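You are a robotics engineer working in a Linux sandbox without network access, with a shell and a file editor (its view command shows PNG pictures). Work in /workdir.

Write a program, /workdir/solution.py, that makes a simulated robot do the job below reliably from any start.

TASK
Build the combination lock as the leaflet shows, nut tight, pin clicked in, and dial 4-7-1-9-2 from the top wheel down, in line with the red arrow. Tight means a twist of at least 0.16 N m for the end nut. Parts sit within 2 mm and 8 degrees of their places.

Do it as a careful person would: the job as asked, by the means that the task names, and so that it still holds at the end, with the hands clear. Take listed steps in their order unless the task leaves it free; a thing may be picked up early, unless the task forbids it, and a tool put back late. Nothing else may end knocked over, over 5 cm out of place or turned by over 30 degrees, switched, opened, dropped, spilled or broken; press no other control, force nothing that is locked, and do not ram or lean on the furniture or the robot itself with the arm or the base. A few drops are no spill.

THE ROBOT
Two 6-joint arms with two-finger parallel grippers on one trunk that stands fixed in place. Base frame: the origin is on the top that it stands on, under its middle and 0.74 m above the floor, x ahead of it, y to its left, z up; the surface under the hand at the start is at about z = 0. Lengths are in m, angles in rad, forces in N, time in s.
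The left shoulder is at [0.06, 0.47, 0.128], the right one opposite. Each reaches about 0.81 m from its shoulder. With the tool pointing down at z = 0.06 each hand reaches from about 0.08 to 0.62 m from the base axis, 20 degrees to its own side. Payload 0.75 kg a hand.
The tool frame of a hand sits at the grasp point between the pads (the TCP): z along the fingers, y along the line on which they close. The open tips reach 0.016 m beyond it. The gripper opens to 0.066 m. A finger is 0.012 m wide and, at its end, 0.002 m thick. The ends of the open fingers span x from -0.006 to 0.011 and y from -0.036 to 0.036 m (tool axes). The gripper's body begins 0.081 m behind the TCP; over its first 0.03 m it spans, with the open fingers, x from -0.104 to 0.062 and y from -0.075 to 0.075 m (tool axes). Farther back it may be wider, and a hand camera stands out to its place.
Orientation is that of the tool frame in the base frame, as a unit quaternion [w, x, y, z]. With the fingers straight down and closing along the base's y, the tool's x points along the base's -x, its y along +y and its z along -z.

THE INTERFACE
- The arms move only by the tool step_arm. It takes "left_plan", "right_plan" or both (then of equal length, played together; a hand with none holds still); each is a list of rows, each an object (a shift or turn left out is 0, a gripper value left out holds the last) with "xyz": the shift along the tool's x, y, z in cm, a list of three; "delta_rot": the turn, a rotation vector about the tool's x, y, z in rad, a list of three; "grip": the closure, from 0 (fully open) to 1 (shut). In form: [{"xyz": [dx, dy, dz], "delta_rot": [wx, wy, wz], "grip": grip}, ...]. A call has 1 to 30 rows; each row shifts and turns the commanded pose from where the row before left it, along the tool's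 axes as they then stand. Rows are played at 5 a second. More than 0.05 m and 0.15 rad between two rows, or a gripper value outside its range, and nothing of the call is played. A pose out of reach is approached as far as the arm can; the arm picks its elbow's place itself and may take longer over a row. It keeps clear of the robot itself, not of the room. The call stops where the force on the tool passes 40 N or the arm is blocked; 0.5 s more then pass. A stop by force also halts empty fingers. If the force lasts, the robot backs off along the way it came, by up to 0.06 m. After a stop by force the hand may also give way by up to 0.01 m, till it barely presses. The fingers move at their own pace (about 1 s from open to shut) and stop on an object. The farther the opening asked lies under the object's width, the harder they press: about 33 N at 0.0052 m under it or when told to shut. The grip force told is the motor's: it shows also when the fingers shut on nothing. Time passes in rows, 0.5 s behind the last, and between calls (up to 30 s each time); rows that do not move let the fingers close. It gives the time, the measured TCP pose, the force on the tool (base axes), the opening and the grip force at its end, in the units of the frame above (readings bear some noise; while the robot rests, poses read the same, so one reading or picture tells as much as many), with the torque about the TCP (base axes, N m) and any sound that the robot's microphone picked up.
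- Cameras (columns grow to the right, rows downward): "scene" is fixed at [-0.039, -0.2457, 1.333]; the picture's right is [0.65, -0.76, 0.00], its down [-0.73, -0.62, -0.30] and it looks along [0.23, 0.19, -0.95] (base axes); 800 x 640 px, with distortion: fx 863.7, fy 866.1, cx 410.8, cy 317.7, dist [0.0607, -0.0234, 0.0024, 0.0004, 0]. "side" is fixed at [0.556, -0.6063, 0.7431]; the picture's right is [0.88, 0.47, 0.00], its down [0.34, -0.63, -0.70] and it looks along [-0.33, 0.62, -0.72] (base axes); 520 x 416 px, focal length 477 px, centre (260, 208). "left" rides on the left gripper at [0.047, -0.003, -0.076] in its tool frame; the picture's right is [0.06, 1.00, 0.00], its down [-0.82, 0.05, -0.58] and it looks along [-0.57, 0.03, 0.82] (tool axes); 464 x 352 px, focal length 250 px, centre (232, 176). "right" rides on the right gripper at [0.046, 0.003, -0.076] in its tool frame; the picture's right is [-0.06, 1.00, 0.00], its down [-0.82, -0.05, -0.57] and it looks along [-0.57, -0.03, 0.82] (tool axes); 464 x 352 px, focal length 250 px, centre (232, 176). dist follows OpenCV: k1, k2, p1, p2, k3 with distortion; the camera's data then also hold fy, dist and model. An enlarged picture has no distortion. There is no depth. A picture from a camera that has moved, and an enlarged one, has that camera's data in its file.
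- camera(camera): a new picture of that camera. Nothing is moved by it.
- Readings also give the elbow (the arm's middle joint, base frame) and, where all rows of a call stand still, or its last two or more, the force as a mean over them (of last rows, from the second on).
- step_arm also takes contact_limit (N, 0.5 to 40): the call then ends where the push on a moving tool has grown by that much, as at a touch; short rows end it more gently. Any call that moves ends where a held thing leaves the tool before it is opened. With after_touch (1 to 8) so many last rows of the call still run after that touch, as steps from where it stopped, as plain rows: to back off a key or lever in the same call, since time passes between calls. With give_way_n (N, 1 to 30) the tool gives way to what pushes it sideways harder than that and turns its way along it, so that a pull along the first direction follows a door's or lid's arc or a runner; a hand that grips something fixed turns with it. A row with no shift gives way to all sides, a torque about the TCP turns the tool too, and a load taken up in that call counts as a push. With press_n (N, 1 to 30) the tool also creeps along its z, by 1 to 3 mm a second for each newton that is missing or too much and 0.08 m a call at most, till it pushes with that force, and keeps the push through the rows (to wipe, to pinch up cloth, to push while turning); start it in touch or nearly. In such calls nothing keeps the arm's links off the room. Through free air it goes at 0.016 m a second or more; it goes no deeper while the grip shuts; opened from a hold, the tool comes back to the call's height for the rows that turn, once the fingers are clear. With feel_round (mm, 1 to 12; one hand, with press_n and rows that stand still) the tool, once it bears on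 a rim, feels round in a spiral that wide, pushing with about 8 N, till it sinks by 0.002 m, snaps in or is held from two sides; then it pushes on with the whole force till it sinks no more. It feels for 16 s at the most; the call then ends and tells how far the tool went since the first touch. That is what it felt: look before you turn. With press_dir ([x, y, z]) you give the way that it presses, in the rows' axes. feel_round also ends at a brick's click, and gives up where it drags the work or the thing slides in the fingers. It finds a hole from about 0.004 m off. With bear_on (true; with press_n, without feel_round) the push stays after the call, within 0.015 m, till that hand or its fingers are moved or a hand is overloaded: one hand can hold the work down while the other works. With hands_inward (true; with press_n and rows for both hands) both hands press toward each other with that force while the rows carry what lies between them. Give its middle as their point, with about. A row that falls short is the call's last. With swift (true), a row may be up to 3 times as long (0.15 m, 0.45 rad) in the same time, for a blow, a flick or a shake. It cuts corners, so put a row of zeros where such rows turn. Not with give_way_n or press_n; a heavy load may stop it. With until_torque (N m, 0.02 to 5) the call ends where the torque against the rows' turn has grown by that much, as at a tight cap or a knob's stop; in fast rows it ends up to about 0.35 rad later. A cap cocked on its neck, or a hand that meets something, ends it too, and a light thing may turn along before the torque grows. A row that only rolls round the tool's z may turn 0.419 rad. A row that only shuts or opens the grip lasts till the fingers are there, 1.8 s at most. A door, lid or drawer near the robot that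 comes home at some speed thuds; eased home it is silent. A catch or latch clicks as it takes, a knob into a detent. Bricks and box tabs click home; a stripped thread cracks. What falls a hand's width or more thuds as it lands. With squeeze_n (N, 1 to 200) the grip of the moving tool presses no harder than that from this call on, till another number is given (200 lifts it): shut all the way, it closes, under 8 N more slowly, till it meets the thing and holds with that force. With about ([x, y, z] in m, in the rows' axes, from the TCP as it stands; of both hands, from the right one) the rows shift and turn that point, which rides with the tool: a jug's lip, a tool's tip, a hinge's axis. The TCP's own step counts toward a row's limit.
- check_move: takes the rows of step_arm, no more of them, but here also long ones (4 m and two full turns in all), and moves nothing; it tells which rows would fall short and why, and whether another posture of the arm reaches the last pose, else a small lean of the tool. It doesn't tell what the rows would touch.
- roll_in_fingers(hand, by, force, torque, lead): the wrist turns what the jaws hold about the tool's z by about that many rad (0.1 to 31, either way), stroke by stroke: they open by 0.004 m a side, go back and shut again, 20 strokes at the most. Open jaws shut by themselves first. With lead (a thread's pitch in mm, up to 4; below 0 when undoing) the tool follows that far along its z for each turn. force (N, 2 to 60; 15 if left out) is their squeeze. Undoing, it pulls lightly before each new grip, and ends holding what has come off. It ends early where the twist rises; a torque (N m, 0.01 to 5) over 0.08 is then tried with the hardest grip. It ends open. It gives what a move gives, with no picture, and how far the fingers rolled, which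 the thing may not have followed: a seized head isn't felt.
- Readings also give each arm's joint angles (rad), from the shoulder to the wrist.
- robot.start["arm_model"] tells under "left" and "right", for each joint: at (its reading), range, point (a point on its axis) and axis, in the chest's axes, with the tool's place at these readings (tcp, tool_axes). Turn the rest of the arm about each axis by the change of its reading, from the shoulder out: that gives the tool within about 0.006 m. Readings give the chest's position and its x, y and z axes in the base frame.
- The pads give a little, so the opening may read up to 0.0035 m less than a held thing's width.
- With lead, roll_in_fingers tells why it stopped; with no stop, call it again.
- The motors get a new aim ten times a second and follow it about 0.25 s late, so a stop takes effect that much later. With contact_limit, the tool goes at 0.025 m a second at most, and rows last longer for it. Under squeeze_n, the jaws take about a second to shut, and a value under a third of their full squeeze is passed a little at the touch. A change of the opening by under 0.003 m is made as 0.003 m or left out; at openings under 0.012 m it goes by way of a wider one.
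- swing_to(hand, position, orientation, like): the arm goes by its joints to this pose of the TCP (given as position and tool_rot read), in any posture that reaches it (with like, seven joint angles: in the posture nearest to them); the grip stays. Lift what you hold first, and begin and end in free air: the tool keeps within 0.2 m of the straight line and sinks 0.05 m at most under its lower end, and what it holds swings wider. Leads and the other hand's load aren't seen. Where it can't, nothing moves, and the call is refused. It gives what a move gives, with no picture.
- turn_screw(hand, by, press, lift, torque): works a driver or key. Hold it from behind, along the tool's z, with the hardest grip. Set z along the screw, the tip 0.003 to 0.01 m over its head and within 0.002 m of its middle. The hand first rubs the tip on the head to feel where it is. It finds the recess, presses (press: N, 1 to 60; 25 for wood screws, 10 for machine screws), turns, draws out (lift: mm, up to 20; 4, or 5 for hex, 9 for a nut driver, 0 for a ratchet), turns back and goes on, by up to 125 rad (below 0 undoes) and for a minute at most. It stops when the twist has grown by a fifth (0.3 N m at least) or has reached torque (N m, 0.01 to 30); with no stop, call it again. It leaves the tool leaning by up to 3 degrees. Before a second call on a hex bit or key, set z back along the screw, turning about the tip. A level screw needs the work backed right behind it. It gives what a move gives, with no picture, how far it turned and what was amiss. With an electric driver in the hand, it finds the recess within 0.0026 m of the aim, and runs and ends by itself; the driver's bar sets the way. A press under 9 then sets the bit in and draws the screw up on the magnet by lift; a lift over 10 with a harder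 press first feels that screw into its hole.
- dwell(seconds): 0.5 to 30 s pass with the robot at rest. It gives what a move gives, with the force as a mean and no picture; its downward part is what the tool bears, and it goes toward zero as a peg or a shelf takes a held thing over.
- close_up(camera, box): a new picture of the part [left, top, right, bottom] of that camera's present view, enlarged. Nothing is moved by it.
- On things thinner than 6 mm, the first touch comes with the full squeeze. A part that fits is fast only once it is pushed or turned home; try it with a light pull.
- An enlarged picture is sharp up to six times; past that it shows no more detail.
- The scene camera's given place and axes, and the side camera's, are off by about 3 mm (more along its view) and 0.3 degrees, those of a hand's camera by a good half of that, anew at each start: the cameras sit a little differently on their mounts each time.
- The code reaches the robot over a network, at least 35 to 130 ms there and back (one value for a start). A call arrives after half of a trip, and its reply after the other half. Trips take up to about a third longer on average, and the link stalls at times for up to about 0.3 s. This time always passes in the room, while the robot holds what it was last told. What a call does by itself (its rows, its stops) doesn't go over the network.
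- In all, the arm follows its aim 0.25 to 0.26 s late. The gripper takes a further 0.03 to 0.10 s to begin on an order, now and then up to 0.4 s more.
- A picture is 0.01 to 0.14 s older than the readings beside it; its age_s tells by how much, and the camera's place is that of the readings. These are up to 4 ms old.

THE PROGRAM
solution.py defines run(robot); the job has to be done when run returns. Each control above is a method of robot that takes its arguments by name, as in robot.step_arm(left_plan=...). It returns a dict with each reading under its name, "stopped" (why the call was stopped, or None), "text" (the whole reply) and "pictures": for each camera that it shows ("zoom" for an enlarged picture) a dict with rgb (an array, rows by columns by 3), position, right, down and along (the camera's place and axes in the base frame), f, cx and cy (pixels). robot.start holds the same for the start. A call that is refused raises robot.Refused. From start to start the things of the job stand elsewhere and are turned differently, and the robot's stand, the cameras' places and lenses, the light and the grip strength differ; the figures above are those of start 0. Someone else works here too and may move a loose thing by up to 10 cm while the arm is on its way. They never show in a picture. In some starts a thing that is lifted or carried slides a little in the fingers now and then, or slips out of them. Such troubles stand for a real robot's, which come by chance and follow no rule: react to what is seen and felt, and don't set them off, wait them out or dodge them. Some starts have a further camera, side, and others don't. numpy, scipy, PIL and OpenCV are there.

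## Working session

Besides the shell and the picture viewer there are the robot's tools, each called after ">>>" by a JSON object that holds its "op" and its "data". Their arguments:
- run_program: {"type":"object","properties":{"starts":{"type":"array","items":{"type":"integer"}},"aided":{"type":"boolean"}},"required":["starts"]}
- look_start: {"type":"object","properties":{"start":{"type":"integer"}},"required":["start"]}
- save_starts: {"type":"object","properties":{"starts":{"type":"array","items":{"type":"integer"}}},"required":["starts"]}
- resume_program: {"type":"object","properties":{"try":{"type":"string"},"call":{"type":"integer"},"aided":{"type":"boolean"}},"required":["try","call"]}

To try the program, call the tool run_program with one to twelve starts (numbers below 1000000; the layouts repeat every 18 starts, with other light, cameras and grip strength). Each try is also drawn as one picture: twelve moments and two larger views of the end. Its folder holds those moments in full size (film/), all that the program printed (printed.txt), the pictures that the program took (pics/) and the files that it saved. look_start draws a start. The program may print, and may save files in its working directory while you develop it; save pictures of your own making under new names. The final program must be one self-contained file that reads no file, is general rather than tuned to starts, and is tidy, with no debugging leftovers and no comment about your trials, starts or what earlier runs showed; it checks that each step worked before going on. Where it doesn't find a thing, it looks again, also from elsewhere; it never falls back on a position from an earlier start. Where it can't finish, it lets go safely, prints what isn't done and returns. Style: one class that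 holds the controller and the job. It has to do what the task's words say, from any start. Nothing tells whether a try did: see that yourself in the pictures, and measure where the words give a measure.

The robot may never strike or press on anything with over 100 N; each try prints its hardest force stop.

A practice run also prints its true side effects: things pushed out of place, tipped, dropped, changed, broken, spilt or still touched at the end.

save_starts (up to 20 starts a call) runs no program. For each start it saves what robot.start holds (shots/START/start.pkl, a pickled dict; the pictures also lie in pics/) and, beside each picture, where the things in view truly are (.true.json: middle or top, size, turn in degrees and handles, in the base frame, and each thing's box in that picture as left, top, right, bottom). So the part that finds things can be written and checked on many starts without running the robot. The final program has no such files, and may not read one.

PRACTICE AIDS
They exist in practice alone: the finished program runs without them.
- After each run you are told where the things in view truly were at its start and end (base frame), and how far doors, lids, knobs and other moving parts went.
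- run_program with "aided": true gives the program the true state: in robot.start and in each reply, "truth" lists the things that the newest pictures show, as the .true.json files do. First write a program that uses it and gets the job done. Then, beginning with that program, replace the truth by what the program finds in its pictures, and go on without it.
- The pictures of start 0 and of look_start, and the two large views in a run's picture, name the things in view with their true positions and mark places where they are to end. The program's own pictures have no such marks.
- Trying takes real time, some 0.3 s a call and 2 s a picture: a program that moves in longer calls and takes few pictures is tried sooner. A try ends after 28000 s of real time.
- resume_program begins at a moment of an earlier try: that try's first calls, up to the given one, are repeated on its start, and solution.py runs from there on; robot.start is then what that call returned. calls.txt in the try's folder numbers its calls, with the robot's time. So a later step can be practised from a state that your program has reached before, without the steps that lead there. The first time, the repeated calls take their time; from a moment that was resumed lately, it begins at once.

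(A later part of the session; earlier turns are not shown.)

```bash
cd /workdir && sed -n 420,1000p src/40_class.py
```

```text
        start, _ = search_shape(view, kind.shape, guesses, reach)
        fit = fit_shape([view], kind.shape, start, LOOSE_FIT)
        if fit.support < 0.6:
            return False
        level = part.frame[2, 3]
        truth = upright(np.r_[part.frame[:2, 3], level], yaw_of(fit.frame))
        place = 0.003 if part.surveyed else 0.1
        seen = self.learn(arm, view, fit, truth, [place, place, 0.2 * MM, 0.004, 0.004, 1])
        flat = upright(np.r_[seen[:2, 3], level], yaw_of(seen))
        part.frame = fit_shape([view], kind.shape, seen, [0.01, 0.01, 0.5 * MM, 0.005, 0.005, 0.2], flat, (3, 2, 2)).frame
        if part.kind == "wheel":
            part.frame = turned_to_digits(self.look(arm, part.frame[:3, 3], 0.02), part.frame, not part.surveyed)
        part.frame = upright(np.r_[part.frame[:2, 3], level], yaw_of(part.frame))
        part.surveyed = False
        return True

    def sight_held(self, arm):
        """Measures how the part sits in the fingers; tells whether it is there."""
        if not self.holds(arm):
            return False
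        kind = PARTS[arm.held.kind]
        middle = carry(self.tool(arm) @ arm.held.frame, [0, 0, kind.height / 2 * MM])
        view = self.look(arm, middle, 0.035 if arm.held.kind != "pin" else 0.05)
        axes = np.kron(np.eye(2), view.tool[:3, :3])
        spread = axes @ np.diag(np.square([0.003, 0.7 * MM, 0.003, 0.015, 0.08, 0.1])) @ axes.T
        known, shape = view.tool @ arm.held.frame, kind.shape
        place = carry(invert(arm.lock), known[:3, 3]) / MM
        on_spindle = np.hypot(*place[:2]) < 8 and place[2] < SPINDLE_TOP - 9
        if on_spindle:
            shape = threaded(shape, place[2])
        fit = fit_shape([view], shape, known, spread)
        if fit.support < (0.45 if on_spindle else 0.7):
            guesses = [nudge(known, axes @ np.r_[0, 0, z, 0, tilt, 0]) for z in (-0.004, 0, 0.004) for tilt in (-0.3, 0, 0.3)]
            start, _ = search_shape(view, shape, guesses, 0.012)
            other = fit_shape([view], shape, start, 4 * spread)
            fit = other if other.support > fit.support + 0.05 else fit
        if fit.support < (0.4 if on_spindle else 0.5):
            return False
        arm.held.frame = invert(view.tool) @ (turned_to_digits(view, fit.frame, True) if arm.held.kind == "wheel"
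                                              else fit.frame)
        return True

    # ------------------------------------------------------------ picking and placing

    def grasp_pose(self, part, yaw, lean):
        tips = (PARTS[part.kind].tips + 5 * abs(np.sin(lean))) * MM
        return tool_pose(carry(part.frame, [0, 0, tips]), yaw, lean, 0.5 if part.kind == "nut" else PAD_X)

    def strain(self, arm, tool, above=0.04):
        """How awkward a pose is for the arm; infinite where it is out of reach."""
        need = max(stretch(arm.chain, tool), stretch(arm.chain, lift(tool, above)))
        twist = abs(wrap(np.arctan2(-tool[0, 1], tool[1, 1]) - bearing(arm.chain, tool[:3, 3])))
        if need > 0.975 or need < 0.3 or twist > 2.8:
            return np.inf
        return 30 * max(need - 0.93, 0) + 0.08 * twist ** 2

    def mounting_turn(self, arm, hold, keyed=True):
        """The best turn of a part held so about the lock's axis, and how awkward mounting it then is."""
        turns = np.arange(24) * np.pi / 12
        if keyed and STACK[self.count] in KEYED:
            turns = [0, np.pi] if STACK[self.count] == "hub" else [MOUNTED[self.count // 2]]
        options = []
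        for angle in turns:
            tool = arm.lock @ upright([0, 0, (SPINDLE_TOP + 4) * MM], angle) @ invert(hold)
            aside = wrap(np.arctan2(-tool[0, 1], tool[1, 1]) - 0.8 * bearing(arm.chain, arm.lock[:3, 3]))
            options.append((self.strain(arm, tool, 0.012) + 0.5 * aside ** 2, angle))
        return min(options)[::-1]

    def plan_grasp(self, arm, part, to_mount):
        """The best way for arm to take part: its cost and the tool's pose, or None."""
        boxes, balls, options = hand_boxes(PARTS[part.kind].opening), self.obstacles(arm, but=part), []
        keyed = part.kind == "hub" or part.kind == "wheel" and not part.surveyed
        for lean in PARTS[part.kind].leans if to_mount else (-0.35, -0.55, -0.75, -0.17, 0.0):
            mounting = None
            for yaw in np.arange(36) * np.pi / 18:
                tool = self.grasp_pose(part, yaw, lean)
                cost = self.strain(arm, tool, 0.06 if part.kind == "pin" else 0.04)
                if not np.isfinite(cost):
                    continue
                if to_mount and (mounting is None or keyed):
                    mounting = self.mounting_turn(arm, invert(tool) @ part.frame, keyed)[1]
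                cost += mounting + 2 * abs(lean) if to_mount else 4 * abs(lean + 0.4)
                cost += sum(penalty for other, penalty in arm.tried
                            if np.linalg.norm(offset(tool, other) * [20, 20, 20, 3, 3, 3]) < 1)
                if np.isfinite(cost):
                    room = min(clearance(lift(tool, height), boxes, balls) for height in (0, 0.02, 0.04))
                    if room > 2 * MM:
                        options.append((cost + 150 * max(0.012 - room, 0), tool))
        for cost, tool in sorted(options, key=lambda option: option[0]):
            if posture(arm.chain, tool, arm.errors) is not None:
                return Record(cost=cost, tool=tool, arm=arm, part=part)
        return None

    def best_grasp(self, kind, to_mount):
        """The cheapest grasp of a part of that kind, if possible of one that a hand has seen.

        The nut is left to an arm that reaches the lock with ease."""
        enough = max(0.88, min(map(self.stretch_at_lock, self.arms))) if kind == "nut" and to_mount else np.inf
        parts = [part for part in self.loose if part.kind == kind]
        plans = [self.plan_grasp(arm, part, to_mount) for arm in self.arms if self.stretch_at_lock(arm) <= enough
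                 for part in [part for part in parts if not part.surveyed] or parts]
        return min((plan for plan in plans if plan is not None), key=lambda plan: plan.cost, default=None)

    def hover(self, arm, part, to_mount):
        """Brings the open hand over a part for the best grasp that the robot allows; gives that plan, or None."""
        for _ in range(30):
            plan, height = self.plan_grasp(arm, part, to_mount), 0.06 if len(arm.sightings) < 3 else 0.035
            if plan is None:
                break
            while stretch(arm.chain, lift(plan.tool, height)) > 0.975:
                height -= 0.004
            if self.travel(arm, lift(plan.tool, height), PARTS[part.kind].opening + 8, height + 0.012):
                return plan
            arm.tried.append((plan.tool, np.inf))
        return None

    def pick(self, arm, part, to_mount):
        """Takes a loose part and lifts it; tells whether the hand holds it."""
        kind = PARTS[part.kind]
        for _ in range(3):
            plan, planned, practised = self.hover(arm, part, to_mount), part.frame, len(arm.sightings) > 2
            if plan is None or not self.sight_part(arm, part):
                return False
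            change = offset(part.frame, planned)
            turned = to_mount and part.kind in KEYED and abs(wrap(change[5], KEYED[part.kind])) > 0.3
            if practised and np.linalg.norm(change[:2]) < 0.012 and not turned:
                break
        goal = nudge(plan.tool, np.r_[change[:2], 0, 0, 0, 0])
        arm.tried.append((goal, 1.0))
        self.steer(arm, lift(goal, 0.016), opening=kind.opening)
        self.settle(arm, goal, 1.2 * MM)
        if self.lower(arm, lift(goal, -0.6 * MM), 0.009, 0.011) > 0.004:
            self.rise(arm, 0.03)
            return False
        if not self.take(arm, part.kind, part.frame):
            self.let_go(arm, 0.035)
            return False
        self.loose = [other for other in self.loose if other is not part]
        self.rise(arm, 0.045 if part.kind == "pin" else 0.035)
        return self.sight_held(arm)

    def take(self, arm, kind, frame):
        """Shuts the fingers on a part at frame; tells whether they hold it."""
        self.grip(arm, 0)
        arm.held = Record(kind=kind, frame=invert(self.tool(arm)) @ frame, origin=frame)
        arm.held.frame[1, 3] = 0
        return self.holds(arm)

    def let_go(self, arm, rise):
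        self.grip(arm, PARTS[arm.held.kind].opening)
        arm.held = None
        self.rise(arm, rise)

    def free_spot(self, arm):
        """Where arm can lay down what it holds so that it is best mounted from there: the part's pose, or None."""
        balls, boxes, options = self.obstacles(arm), hand_boxes(PARTS[arm.held.kind].opening), []
        low = balls[balls[:, 2] < 0.1]
        nearer = min(self.arms, key=self.stretch_at_lock)
        for spot in (np.array([x, y, 0]) for x in np.arange(0.08, 0.5, 0.02) for y in np.arange(-0.3, 0.31, 0.02)):
            room = np.min(np.linalg.norm(low[:, :2] - spot[:2], axis=1) - low[:, 3])
            ahead = upright(spot, yaw_of(tool_pose(spot, bearing(arm.chain, spot), 0) @ arm.held.frame))
            cost = (self.strain(nearer, tool_pose(spot, bearing(nearer.chain, spot), 0), 0.06)
                    + self.strain(arm, ahead @ invert(arm.held.frame)) + 40 * max(0.07 - room, 0))
            if room > 0.033 and np.isfinite(cost):
                options.append((cost + 0.5 * np.linalg.norm(spot - self.lock[:3, 3]), ahead))
        found = []
        for cost, ahead in sorted(options, key=lambda option: option[0])[:25]:
            for frame in (ahead @ upright([0, 0, 0], angle) for angle in (0, 0.4, -0.4, 0.8, -0.8)):
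                tool = frame @ invert(arm.held.frame)
                if (np.isfinite(self.strain(arm, tool)) and posture(arm.chain, tool, arm.errors) is not None
                        and min(clearance(lift(tool, height), boxes, balls) for height in (0, 0.02, 0.04)) > 0.012):
                    plan = self.plan_grasp(nearer, Record(kind=arm.held.kind, frame=frame, surveyed=False), True)
                    found += [(cost + plan.cost, frame)] if plan is not None else []
                    break
            if len(found) == 5:
                break
        return min(found, key=lambda option: option[0], default=(0, None))[1]

    def lay_down(self, arm):
        """Lays the held ring on a free spot of the table, or sets the pin back in its stand; tells whether it did."""
        spot, hover = (self.free_spot(arm), 0.03) if arm.held.kind != "pin" else (arm.held.origin, 0.04)
        if spot is None or not self.travel(arm, lift(spot, hover) @ invert(arm.held.frame)) or not self.holds(arm):
            return False
        self.sight_held(arm)
        goal = spot @ invert(arm.held.frame)
        self.lower(arm, lift(goal, 0.004))
        self.lower(arm, lift(goal, -0.007), 0.005)
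        there = self.tool(arm) @ arm.held.frame
        self.loose.append(Record(kind=arm.held.kind, frame=upright(np.r_[there[:2, 3], spot[2, 3]], yaw_of(there)),
                                 surveyed=False))
        self.let_go(arm, 0.035)
        return True

    def fetch(self, kind):
        """Gets a part into a hand that can mount it, by way of a free spot if need be; gives that arm, or None."""
        plan = self.best_grasp(kind, True)
        if kind == "wheel" and plan is not None and plan.cost <= AWKWARD:  # its digits decide how it is best taken
            if not (self.take_over(plan.arm) and self.hover(plan.arm, plan.part, True)
                    and self.sight_part(plan.arm, plan.part)):
                return None
            plan = self.best_grasp(kind, True)
        if kind != "pin" and (plan is None or plan.cost > AWKWARD):
            relay = self.best_grasp(kind, False)
            if relay is not None:
                self.make_room(relay.arm)
                if not (self.pick(relay.arm, relay.part, False) and self.lay_down(relay.arm)):
                    return None
                plan = self.best_grasp(kind, True)
        if plan is not None and self.take_over(plan.arm) and self.pick(plan.arm, plan.part, True):
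            return plan.arm
        return None

    # ------------------------------------------------------------ the hand round the spindle

    def straddle_pose(self, arm, tips, twist=0.0, back=0.0):
        """The tool on the lock's axis, its fingertips at that height (mm), rolled clockwise by twist."""
        heading = bearing(arm.chain, arm.lock[:3, 3])
        spot = carry(arm.lock, [0, 0, tips * MM]) - back * np.array([np.cos(heading), np.sin(heading), 0])
        return tool_pose(spot, heading - twist, 0, 0)

    def twist(self, arm):
        return yaw_of(invert(self.straddle_pose(arm, 0)) @ self.tool(arm))

    def roll_to(self, arm, twist, step=0.4, **options):
        change, lead = twist - self.twist(arm), yaw_of(invert(arm.read) @ arm.aim)
        return self.roll(arm, change - lead + np.sign(change) * ROLL_LAG, step, **options)

    def on_axis(self, arm, frame, below):
        """The height (mm) of a frame that rides with the tool, if it is at the spindle and below that; else None."""
        place = carry(invert(arm.lock) @ self.tool(arm), frame[:3, 3]) / MM
        return place[2] if np.hypot(*place[:2]) < 20 and place[2] < below else None

    def straddle(self, arm):
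        """Brings the open hand round the spindle from the side."""
        if self.on_axis(arm, FINGERTIPS, ENTRY_TIPS + 5) is None or self.tool(arm)[2, 2] > -0.995:
            self.back_out(arm)
            if not self.travel(arm, self.straddle_pose(arm, ENTRY_TIPS, back=0.05), WIDE):
                raise RuntimeError("the %s arm finds no way to the lock" % arm.name)
            self.steer(arm, self.straddle_pose(arm, ENTRY_TIPS), 0.01)
        if arm.gap < WIDE - 10:
            self.grip(arm, WIDE)

    def back_out(self, arm):
        """Takes the hand, and what it holds, clear of the spindle."""
        if arm.lock is None:
            return
        lowest = self.on_axis(arm, FINGERTIPS if arm.held is None else arm.held.frame, SPINDLE_TOP + 5)
        if lowest is not None:
            self.rise(arm, (SPINDLE_TOP + 10 - lowest) * MM)
        if arm.held is None and self.on_axis(arm, FINGERTIPS, self.lock_top() + 3) is not None:
            tool = self.tool(arm)
            slot = unit(tool[:3, 0] * [1, 1, 0])
            self.steer(arm, nudge(tool, np.r_[0.05 * slot * np.sign(slot @ (arm.chain.shoulder - tool[:3, 3])), 0, 0, 0]), 0.01)

    def roll_room(self, arm, tips):
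        """The least and the greatest twist that the hand round the spindle has room for."""
        boxes, balls, ends = hand_boxes(WIDE), self.obstacles(arm), []
        balls = balls[np.linalg.norm(balls[:, :2] - arm.lock[:2, 3], axis=1) > 0.06]
        for way in (-1, 1):
            twists = [0.3 * way]
            for twist in way * np.arange(0.4, 2.55, 0.1):
                if min(clearance(self.straddle_pose(arm, z, twist), boxes, balls) for z in (tips, ENTRY_TIPS)) < 0.012:
< truncated lines 263-284 >
...elf.steer(arm, lift(goal, -miss[2] * level))
        return False

    def retake(self, arm, height):
        """Takes hold of the next part where it hangs on the spindle."""
        kind = STACK[self.count]
        self.straddle(arm)
        self.surround(arm, 0.0, height + PARTS[kind].tips - 0.5, height + PARTS[kind].tips + 4)
        if not self.take(arm, kind, arm.lock @ upright([0, 0, height * MM])):
            self.let_go(arm, 0.0)

    # ------------------------------------------------------------ building

    def aim_at_lock(self, arm, angle, height):
        """Looks at the held part and the lock; gives the tool's pose for the part at height on the spindle."""
        view = self.look(arm, carry(arm.lock, [0, 0, 0.06]), 0.065)
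        if not self.sight_held(arm):
            return None
        self.hide_held(arm, view)
        lock = self.sight_lock(arm, view)
        return (arm.lock if lock is None else lock) @ upright([0, 0, height * MM], angle) @ invert(arm.held.frame)

    def pass_rim(self, arm, angle, rim, depth):
        """Gets the held part past an edge at height rim by depth (mm), feeling for the way with small offsets."""
        for x, y, twist in PECKS:
            goal = self.aim_at_lock(arm, angle + twist * (arm.held.kind == "hub"), rim)
            if goal is None:
                return False
            goal = nudge(goal, np.r_[arm.lock[:3, :3] @ [x * MM, y * MM, 0], 0, 0, 0])
            if self.settle(arm, goal, 1.5 * MM):
                self.lower(arm, lift(goal, 3.5 * MM))
                self.settle(arm, goal, 0.7 * MM, 4)
                if self.lower(arm, lift(goal, -depth * MM), 0.005) < (depth - min(depth / 2, 3.5)) * MM:
                    return True
            self.rise(arm, 7 * MM)
        return False

    def enter(self, arm, depth):
        """Carries the held part over the spindle and past its top; gives the part's turn about it, or None."""
        self.back_out(arm)
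        angle, _ = self.mounting_turn(arm, arm.held.frame)
        over = arm.lock @ upright([0, 0, (SPINDLE_TOP + 12) * MM], angle) @ invert(arm.held.frame)
        beside = nudge(over, np.r_[0.04 * unit((arm.chain.shoulder - arm.lock[:3, 3]) * [1, 1, 0]), 0, 0, 0])
        if not self.travel(arm, beside):
            return None
        for _ in range(3):
            if self.miss(arm, beside)[2] > 2.5 * MM:
                self.steer(arm, beside)
        self.steer(arm, over, 0.01)
        return angle if self.pass_rim(arm, angle, SPINDLE_TOP, depth) else None

    def thread_on(self, arm):
        """Puts the held ring on the spindle and carries it down to its seat; tells whether it let go of it there."""
        kind, seat = STACK[self.count], SEATS[self.count]
        angle = self.enter(arm, 7)
        if angle is None or kind != "collar" and not self.pass_rim(arm, angle, FLATS_TOP if kind == "hub" else seat + 9, 7):
            return False
        here = self.tool(arm)
        goal = lift(here, seat * MM - (here @ arm.held.frame)[2, 3])
        for twist in (0, 0.02, -0.02, 0):
            if self.lower(arm, goal, 0.008) < 3 * MM:
                break
            self.rise(arm, 4 * MM)
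            goal = self.aim_at_lock(arm, angle + twist, seat)
            if goal is None:
                return False
        self.let_go(arm, 0.0)
        self.back_out(arm)
        return True

    def grip_nut(self, arm):
        """Shuts the fingers round the spindle; tells whether it is the nut that they have."""
        self.grip(arm, 0)
        return -3.5 < arm.gap - PARTS["nut"].width < 0.7

    def ease_round(self, arm, angle):
        """Rolls clockwise by angle in short steps; tells whether it went without the twist rising."""
        torques, count = [0.11], int(angle / 0.18) + 1
        for _ in range(count):
            if not self.roll(arm, angle / count, 0.06) or arm.torque > np.median(torques) + 0.12:
                return False
            torques.append(arm.torque)
        return True

    def run_nut(self, arm, angle, gently=False):
        """Turns the nut clockwise by angle, stroke by stroke; tells whether it ran freely."""
        self.straddle(arm)
        start, end = self.roll_room(arm, NUT_TIPS[0])[::int(np.sign(angle))]
        left, free, limit = angle / (end - start), True, 0.13 if angle > 0 else 0.4
        for _ in range(int(left) + 5):
            if left > 0.02 and free and self.surround(arm, start, *NUT_TIPS):
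                if self.grip_nut(arm):
                    stroke = min(left, 1) * (end - start)
                    free = self.ease_round(arm, stroke) if gently else self.roll(arm, stroke, 0.3, until_torque=limit)
                    left -= 1
                self.grip(arm, PARTS["nut"].opening)
        return free

    def tighten(self, arm):
        """Twists the seated nut in small steps, well past tight; gives the torque that it bore beyond the wrist's own."""
        self.straddle(arm)
        if not self.surround(arm, -0.4, *NUT_TIPS, PAD_X):
            return 0.0
        idle, torques = [], [0.0] * 5
        for _ in range(7):
            self.roll(arm, 0.02)
            idle.append(arm.torque)
        if self.grip_nut(arm):
            while len(torques) < 28 and np.mean(torques[-3:]) < TIGHT_AIM and self.roll(arm, 0.015):
                torques.append(arm.torque - np.mean(idle[2:]))
        self.grip(arm, PARTS["nut"].opening)
        return max(np.mean(torques[-3:]), np.convolve(torques, np.ones(5) / 5).max())

    def screw_on(self, arm):
        """Starts the held nut on the thread, runs it down, slowly at last, and tightens it; tells whether it is tight."""
        height = self.on_axis(arm, arm.held.frame, SPINDLE_TOP - 2.5)
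        if height is not None:
            self.lower(arm, lift(self.tool(arm), -4 * MM))
        elif self.enter(arm, 5.5) is None:
            return False
        brisk = 2 * np.pi * ((THREAD_TOP - 0.4 if height is None else height - 1) - SEATS[self.count]) / THREAD_PITCH
        start = self.twist(arm)
        if brisk > 6 and np.linalg.norm(arm.held.frame[:2, 3]) < 2.5 * MM:
            self.roll_to(arm, self.roll_room(arm, NUT_TIPS[0])[1], 0.1, until_torque=0.13)
        brisk -= self.twist(arm) - start
        self.let_go(arm, 0.0)
        free, borne = brisk < 0.5 or self.run_nut(arm, brisk), []
        for _ in range(10):
            free = free and self.run_nut(arm, 4.5, gently=True)
            if not self.seated(self.sight_mounted(arm)):
                if not free:
                    self.run_nut(arm, -np.pi)
                return False
            if not free:
                borne.append(self.tighten(arm))
                if max(borne) > TIGHT * (1.35 if len(borne) < 3 else 1.15):
                    return True
            free = True
        return False

    def press_home(self, arm, floor):
        """Pushes down harder and harder till the pin clicks or the tips near floor (mm); tells whether it clicked."""
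        goal, sag = self.tool(arm), arm.sag
        for _ in range(25):
            clicked = "snap" in arm.heard or "click" in arm.heard
            if clicked or arm.force[2] > 34 or (self.tool(arm) @ FINGERTIPS)[2, 3] < floor * MM:
                break
            self.steer(arm, lift(goal, -self.miss(arm, goal)[2] - 4 * MM), 0.004)
        for share in (0.5, 0.5, 0):
            arm.sag = sag + share * (arm.sag - sag)
            self.steer(arm, lift(goal, -self.miss(arm, goal)[2]))
        return clicked

    def push_in(self, arm):
        """Sets the held pin into the spindle and pushes it home, if need be with the palm; tells whether it clicked."""
        if self.on_axis(arm, arm.held.frame, SPINDLE_TOP - 8) is None:
            arm.heard = ""
            if self.enter(arm, 9) is None:
                return False
        here = self.tool(arm)
        goal = lift(here, SEATS[-1] * MM - (here @ arm.held.frame)[2, 3])
        self.lower(arm, goal, 0.006)
        self.settle(arm, goal, 1.5 * MM, 2)
        clicked = self.holds(arm) and self.press_home(arm, SPINDLE_TOP + 3)
        deep = self.holds(arm) and self.miss(arm, goal)[2] > -8 * MM
        self.grip(arm, WIDE)
        arm.held = None
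        if deep and not clicked:
            self.straddle(arm)
            if self.surround(arm, 0.0, 66, 76):
                self.lower(arm, self.straddle_pose(arm, SEATS[1]), 0.006)
                clicked = self.press_home(arm, SEATS[1])
        self.rise(arm, 0.025)
        return clicked

    def mount(self, arm):
        """Brings the held part to its place; tells whether it is seen there."""
        kind = STACK[self.count]
        for _ in range(3):
            done = self.holds(arm) and {"nut": self.screw_on, "pin": self.push_in}.get(kind, self.thread_on)(arm)
            if self.holds(arm):
                if kind != "pin":
                    return False
                continue
            if arm.held is not None:
                self.let_go(arm, 0.0)
                self.back_out(arm)
            height = self.sight_mounted(arm)
            if self.seated(height) and (done if kind in ("nut", "pin") else kind != "wheel" or self.runs_free(arm)):
                return True
            if height is not None:
                arm = self.arm_for_lock()
                self.retake(arm, height)
            if arm.held is None or kind not in ("nut", "pin"):
                return False
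        return False

    def empty_hands(self):
        for arm in self.arms:
            if self.holds(arm) and (arm.held.kind != "nut" or self.on_axis(arm, arm.held.frame, SPINDLE_TOP - 3) is None):
                self.back_out(arm)
                self.lay_down(arm)
            if arm.held is not None:
                self.let_go(arm, 0.0)

    def add_part(self):
        """Gets the next part to its place; after a setback it looks afresh at where everything is."""
        kind = STACK[self.count]
        for arm in self.arms:
            arm.tried = []
        for _ in range(10):
            arm = self.fetch(kind) if any(part.kind == kind for part in self.loose) else self.arm_for_lock()
            if arm is not None and self.mount(arm):
                return
            self.empty_hands()
            self.survey()
        raise RuntimeError("the %s does not get to its place" % kind)

    # ------------------------------------------------------------ dialling

    def read_wheels(self, arm, wheels, views):
        """The counterclockwise turns that wheels still need, from that many views at least; None where in doubt."""
        scores, turns = [], [None]
        for yaw, lean in ((-0.2, -0.4), (-0.8, -0.4), (0.4, -0.4), (-0.5, -0.25), (-1.2, -0.4), (0.1, -0.6)):
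            if self.visit_lock(arm, yaw, lean, 0.035, 0.145):
                view = self.look(arm, carry(arm.lock, [0, 0, 0.07]), 0.048)
                lock = self.sight_lock(arm, view, more=1)
                lock = arm.lock if lock is None else lock
                if self.count == len(STACK):
                    lock = fit_shape([view], stack_shape, lock, STACK_PLAY, widths=(8, 6, 4, 3, 2, 2)).frame
                scores.append([wheel_scores(view, lock @ upright([0, 0, SEATS[2 * wheel + 1] * MM], DIALLED[wheel]))
                               for wheel in wheels])
                turns = [best_turn(wheel) for wheel in zip(*scores)]
            if len(scores) >= views and None not in turns:
                return -np.array(turns)
        return None

    def runs_free(self, arm):
        """Whether the wheel just put on can be dialled from where it stands."""
        wheel = self.count // 2
        turns = self.read_wheels(arm, [wheel], 1)
        return turns is None or abs(turns[0]) < 0.1 or abs(DIALLED[wheel] - turns[0] - FREE_RUNNING[wheel]) < 0.24

    def turn_wheel(self, arm, wheel, angle, ease):
        """Turns a wheel clockwise by angle; with ease it lifts it a little, which frees a wheel that binds."""
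        seat = SEATS[2 * wheel + 1]
        self.straddle(arm)
        angle = np.clip(angle, -1, 1)
        twist, tips = -angle / 2, (seat - 1.5, seat + 2.5)
        if wheel == 0:  # the palm meets the pin before the tips are all the way down
            self.surround(arm, twist, seat + 10, seat + 22)
            lowest = seat + 2 + self.lower(arm, self.straddle_pose(arm, seat + 2, twist), 0.005) / MM
            tips = (lowest - 3, lowest + 0.9)
        if self.surround(arm, twist, *tips):
            self.grip(arm, 0)
            end, level = self.twist(arm) + angle, self.tool(arm)[2, 3]
            for _ in range(5 * ease):
                if self.tool(arm)[2, 3] < level + 0.6 * MM:
                    self.play(arm, [lift(arm.aim, 1.5 * MM)])
            self.roll_to(arm, end, 0.06, until_torque=0.15)
            self.grip(arm, WIDE)

    def dial(self):
        """Sets the wheels from the top one down and reads them; a wheel that its neighbour took along is set again."""
        arm, tries = self.arm_for_lock(), np.zeros(len(CODE), int)
        for _ in range(20):
            turns = self.read_wheels(arm, range(len(CODE)), 2)
            if turns is None:
                raise RuntimeError("the wheels cannot be read")
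            limits = np.where(tries < 2, DIAL_AIM, DIAL_LIMIT)
            if abs(turns[0]) > limits[0]:  # the pads hold the two lowest wheels together
                turns[1] -= turns[0]
            wrong = np.flatnonzero(abs(turns) > limits)
            if not len(wrong):
                return
            for wheel in wrong[:1] if tries.any() else wrong[::-1]:
                self.turn_wheel(arm, wheel, -turns[wheel] + 0.02 * np.sign(turns[wheel]), tries[wheel] > 1)
                tries[wheel] += 1
        raise RuntimeError("the wheels do not get to the code")

    # ------------------------------------------------------------ finding things

    def tiles(self, camera, count):
        """A fixed camera's whole picture, and count by count enlarged ones that cover it."""
        whole, share = make_view(self.robot.camera(camera=camera)["pictures"][camera]), 4 / (3 * count)
        corners = [whole.size * [a, b] for a in np.linspace(0, 1 - share, count) for b in np.linspace(0, 1 - share, count)]
        boxes = [np.r_[corner, corner + share * whole.size].round().tolist() for corner in corners]
        return whole, [make_view(self.robot.close_up(camera=camera, box=box)["pictures"]["zoom"]) for box in boxes]

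    def outlooks(self):
        """Pictures of the table: by the fixed cameras, with the arms parked in two ways, then by the hands."""
        for swing, camera, count in ((0.45, "scene", 4), (0.45, "side", 3), (1.1, "scene", 4)):
            if camera in self.robot.start["pictures"]:
                for arm in self.arms:
                    self.park(arm, swing)
                yield self.tiles(camera, count)
        for arm in self.arms if self.lock is not None else []:
            spots = [np.array([x, y * np.sign(arm.chain.shoulder[1]), 0])
```

```bash
cd /workdir && sed -n 680,706p src/40_class.py; echo ......; sed -n 1000,1080p src/40_class.py
```

```text
            for twist in way * np.arange(0.4, 2.55, 0.1):
                if min(clearance(self.straddle_pose(arm, z, twist), boxes, balls) for z in (tips, ENTRY_TIPS)) < 0.012:
                    break
                twists.append(twist)
            while len(twists) > 3 and not self.allowed(arm, [
                    arm.aim @ upright([0, 0, 0], share * (twists[-1] - self.twist(arm))) for share in np.linspace(0.1, 1, 10)]):
                del twists[-3:]
            ends.append(twists[-1])
        return ends

    def surround(self, arm, twist, low, high, pad_x=0.0):
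        """Centres the open hand on the spindle at that twist, its tips between two heights; tells whether it did."""
        self.settle(arm, self.straddle_pose(arm, high, self.twist(arm)), 2 * MM)
        self.roll_to(arm, twist)
        goal = self.straddle_pose(arm, (low + high) / 2, twist) @ pose([-pad_x * MM, 0, 0])
        if self.miss(arm, goal)[2] < -6 * MM:
            self.settle(arm, goal, 1.5 * MM)
            self.lower(arm, goal)
        for attempt in range(12):
            miss = self.miss(arm, goal)
            level = abs(miss[2]) < (high - low) / 2 * MM
            if level and np.hypot(*miss[:2]) < (0.9 if attempt < 6 else 1.6) * MM and abs(miss[3:]).max() < 0.03:
                return True
            self.steer(arm, lift(goal, -miss[2] * level))
        return False

    def retake(self, arm, height):
......
            spots = [np.array([x, y * np.sign(arm.chain.shoulder[1]), 0])
                     for x in np.arange(0.08, 0.5, 0.12) for y in np.arange(0.02, 0.45, 0.12)]
            for spot in sorted(spots, key=lambda spot: np.linalg.norm(spot - self.lock[:3, 3])):
                if any(part.kind == STACK[self.count] for part in self.loose):
                    return
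                heading = bearing(arm.chain, spot)
                self.make_room(arm)
                if self.travel(arm, tool_pose(spot + [-0.02 * np.cos(heading), -0.02 * np.sin(heading), 0.18], heading, -0.1)):
                    view = self.look(arm, spot, 0.09)
                    yield view, [view]

    def is_clear(self, spot):
        """Whether nothing that is known stands at a spot of the table."""
        taken = [(self.lock, 0.04), (self.stand, 0.035)] + [(part.frame, 0.022) for part in self.loose]
        if self.leaflet is not None:
            ahead, aside, _ = carry(invert(self.leaflet), spot)
            if ahead > 0 and abs(aside) < 0.21:
                return False
        return all(frame is None or np.linalg.norm(spot[:2] - frame[:2, 3]) > room for frame, room in taken)

    def survey(self):
        """Finds the lock, the leaflet and the parts still to be mounted; while one is missing it looks on."""
        self.loose = []
        for whole, views in self.outlooks():
            table = table_colour(whole)
            for view in views:
                view.table = table
            if self.lock is None:
                self.lock = self.arms[0].lock = self.arms[1].lock = find_lock(views)
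                if self.lock is None:
                    continue
            if self.leaflet is None:
                self.leaflet = find_leaflet(whole, views)
            for view in views:
                hide(view, carry(self.lock, np.vstack([circle(19, 20), circle(19, self.lock_top())])[:, :3]))
            missing = list(STACK[self.count:])
            for part in self.loose:
                missing.remove(part.kind)
            stand = find_stand(views) if "pin" in missing else None
            if stand is not None:
                self.stand = stand
                self.loose.append(Record(kind="pin", frame=lift(stand, PIN_REST * MM), surveyed=True))
            self.loose += find_rings(views, missing, self.is_clear)
            if len(self.loose) == len(STACK) - self.count and self.leaflet is not None:
                return
        if self.lock is None:
            raise RuntimeError("the lock is nowhere to be seen")

    # ------------------------------------------------------------ the job

    def work(self):
        try:
            self.survey()
            for arm in self.arms:
                self.sight_fingers(arm)
            while self.count < len(STACK):
                self.add_part()
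                self.count += 1
            self.dial()
        except (RuntimeError, self.robot.Refused) as trouble:
            print("Not done: %s; left to do: %s." % (trouble, ", ".join(STACK[self.count:] + ["dialling"])))
        self.withdraw()

    def withdraw(self):
        try:
            self.empty_hands()
            for arm in self.arms:
                self.park(arm)
        except (RuntimeError, self.robot.Refused) as trouble:
            print("The hands are not parked: %s." % trouble)


def run(robot):
    LockBuilder(robot).work()
```

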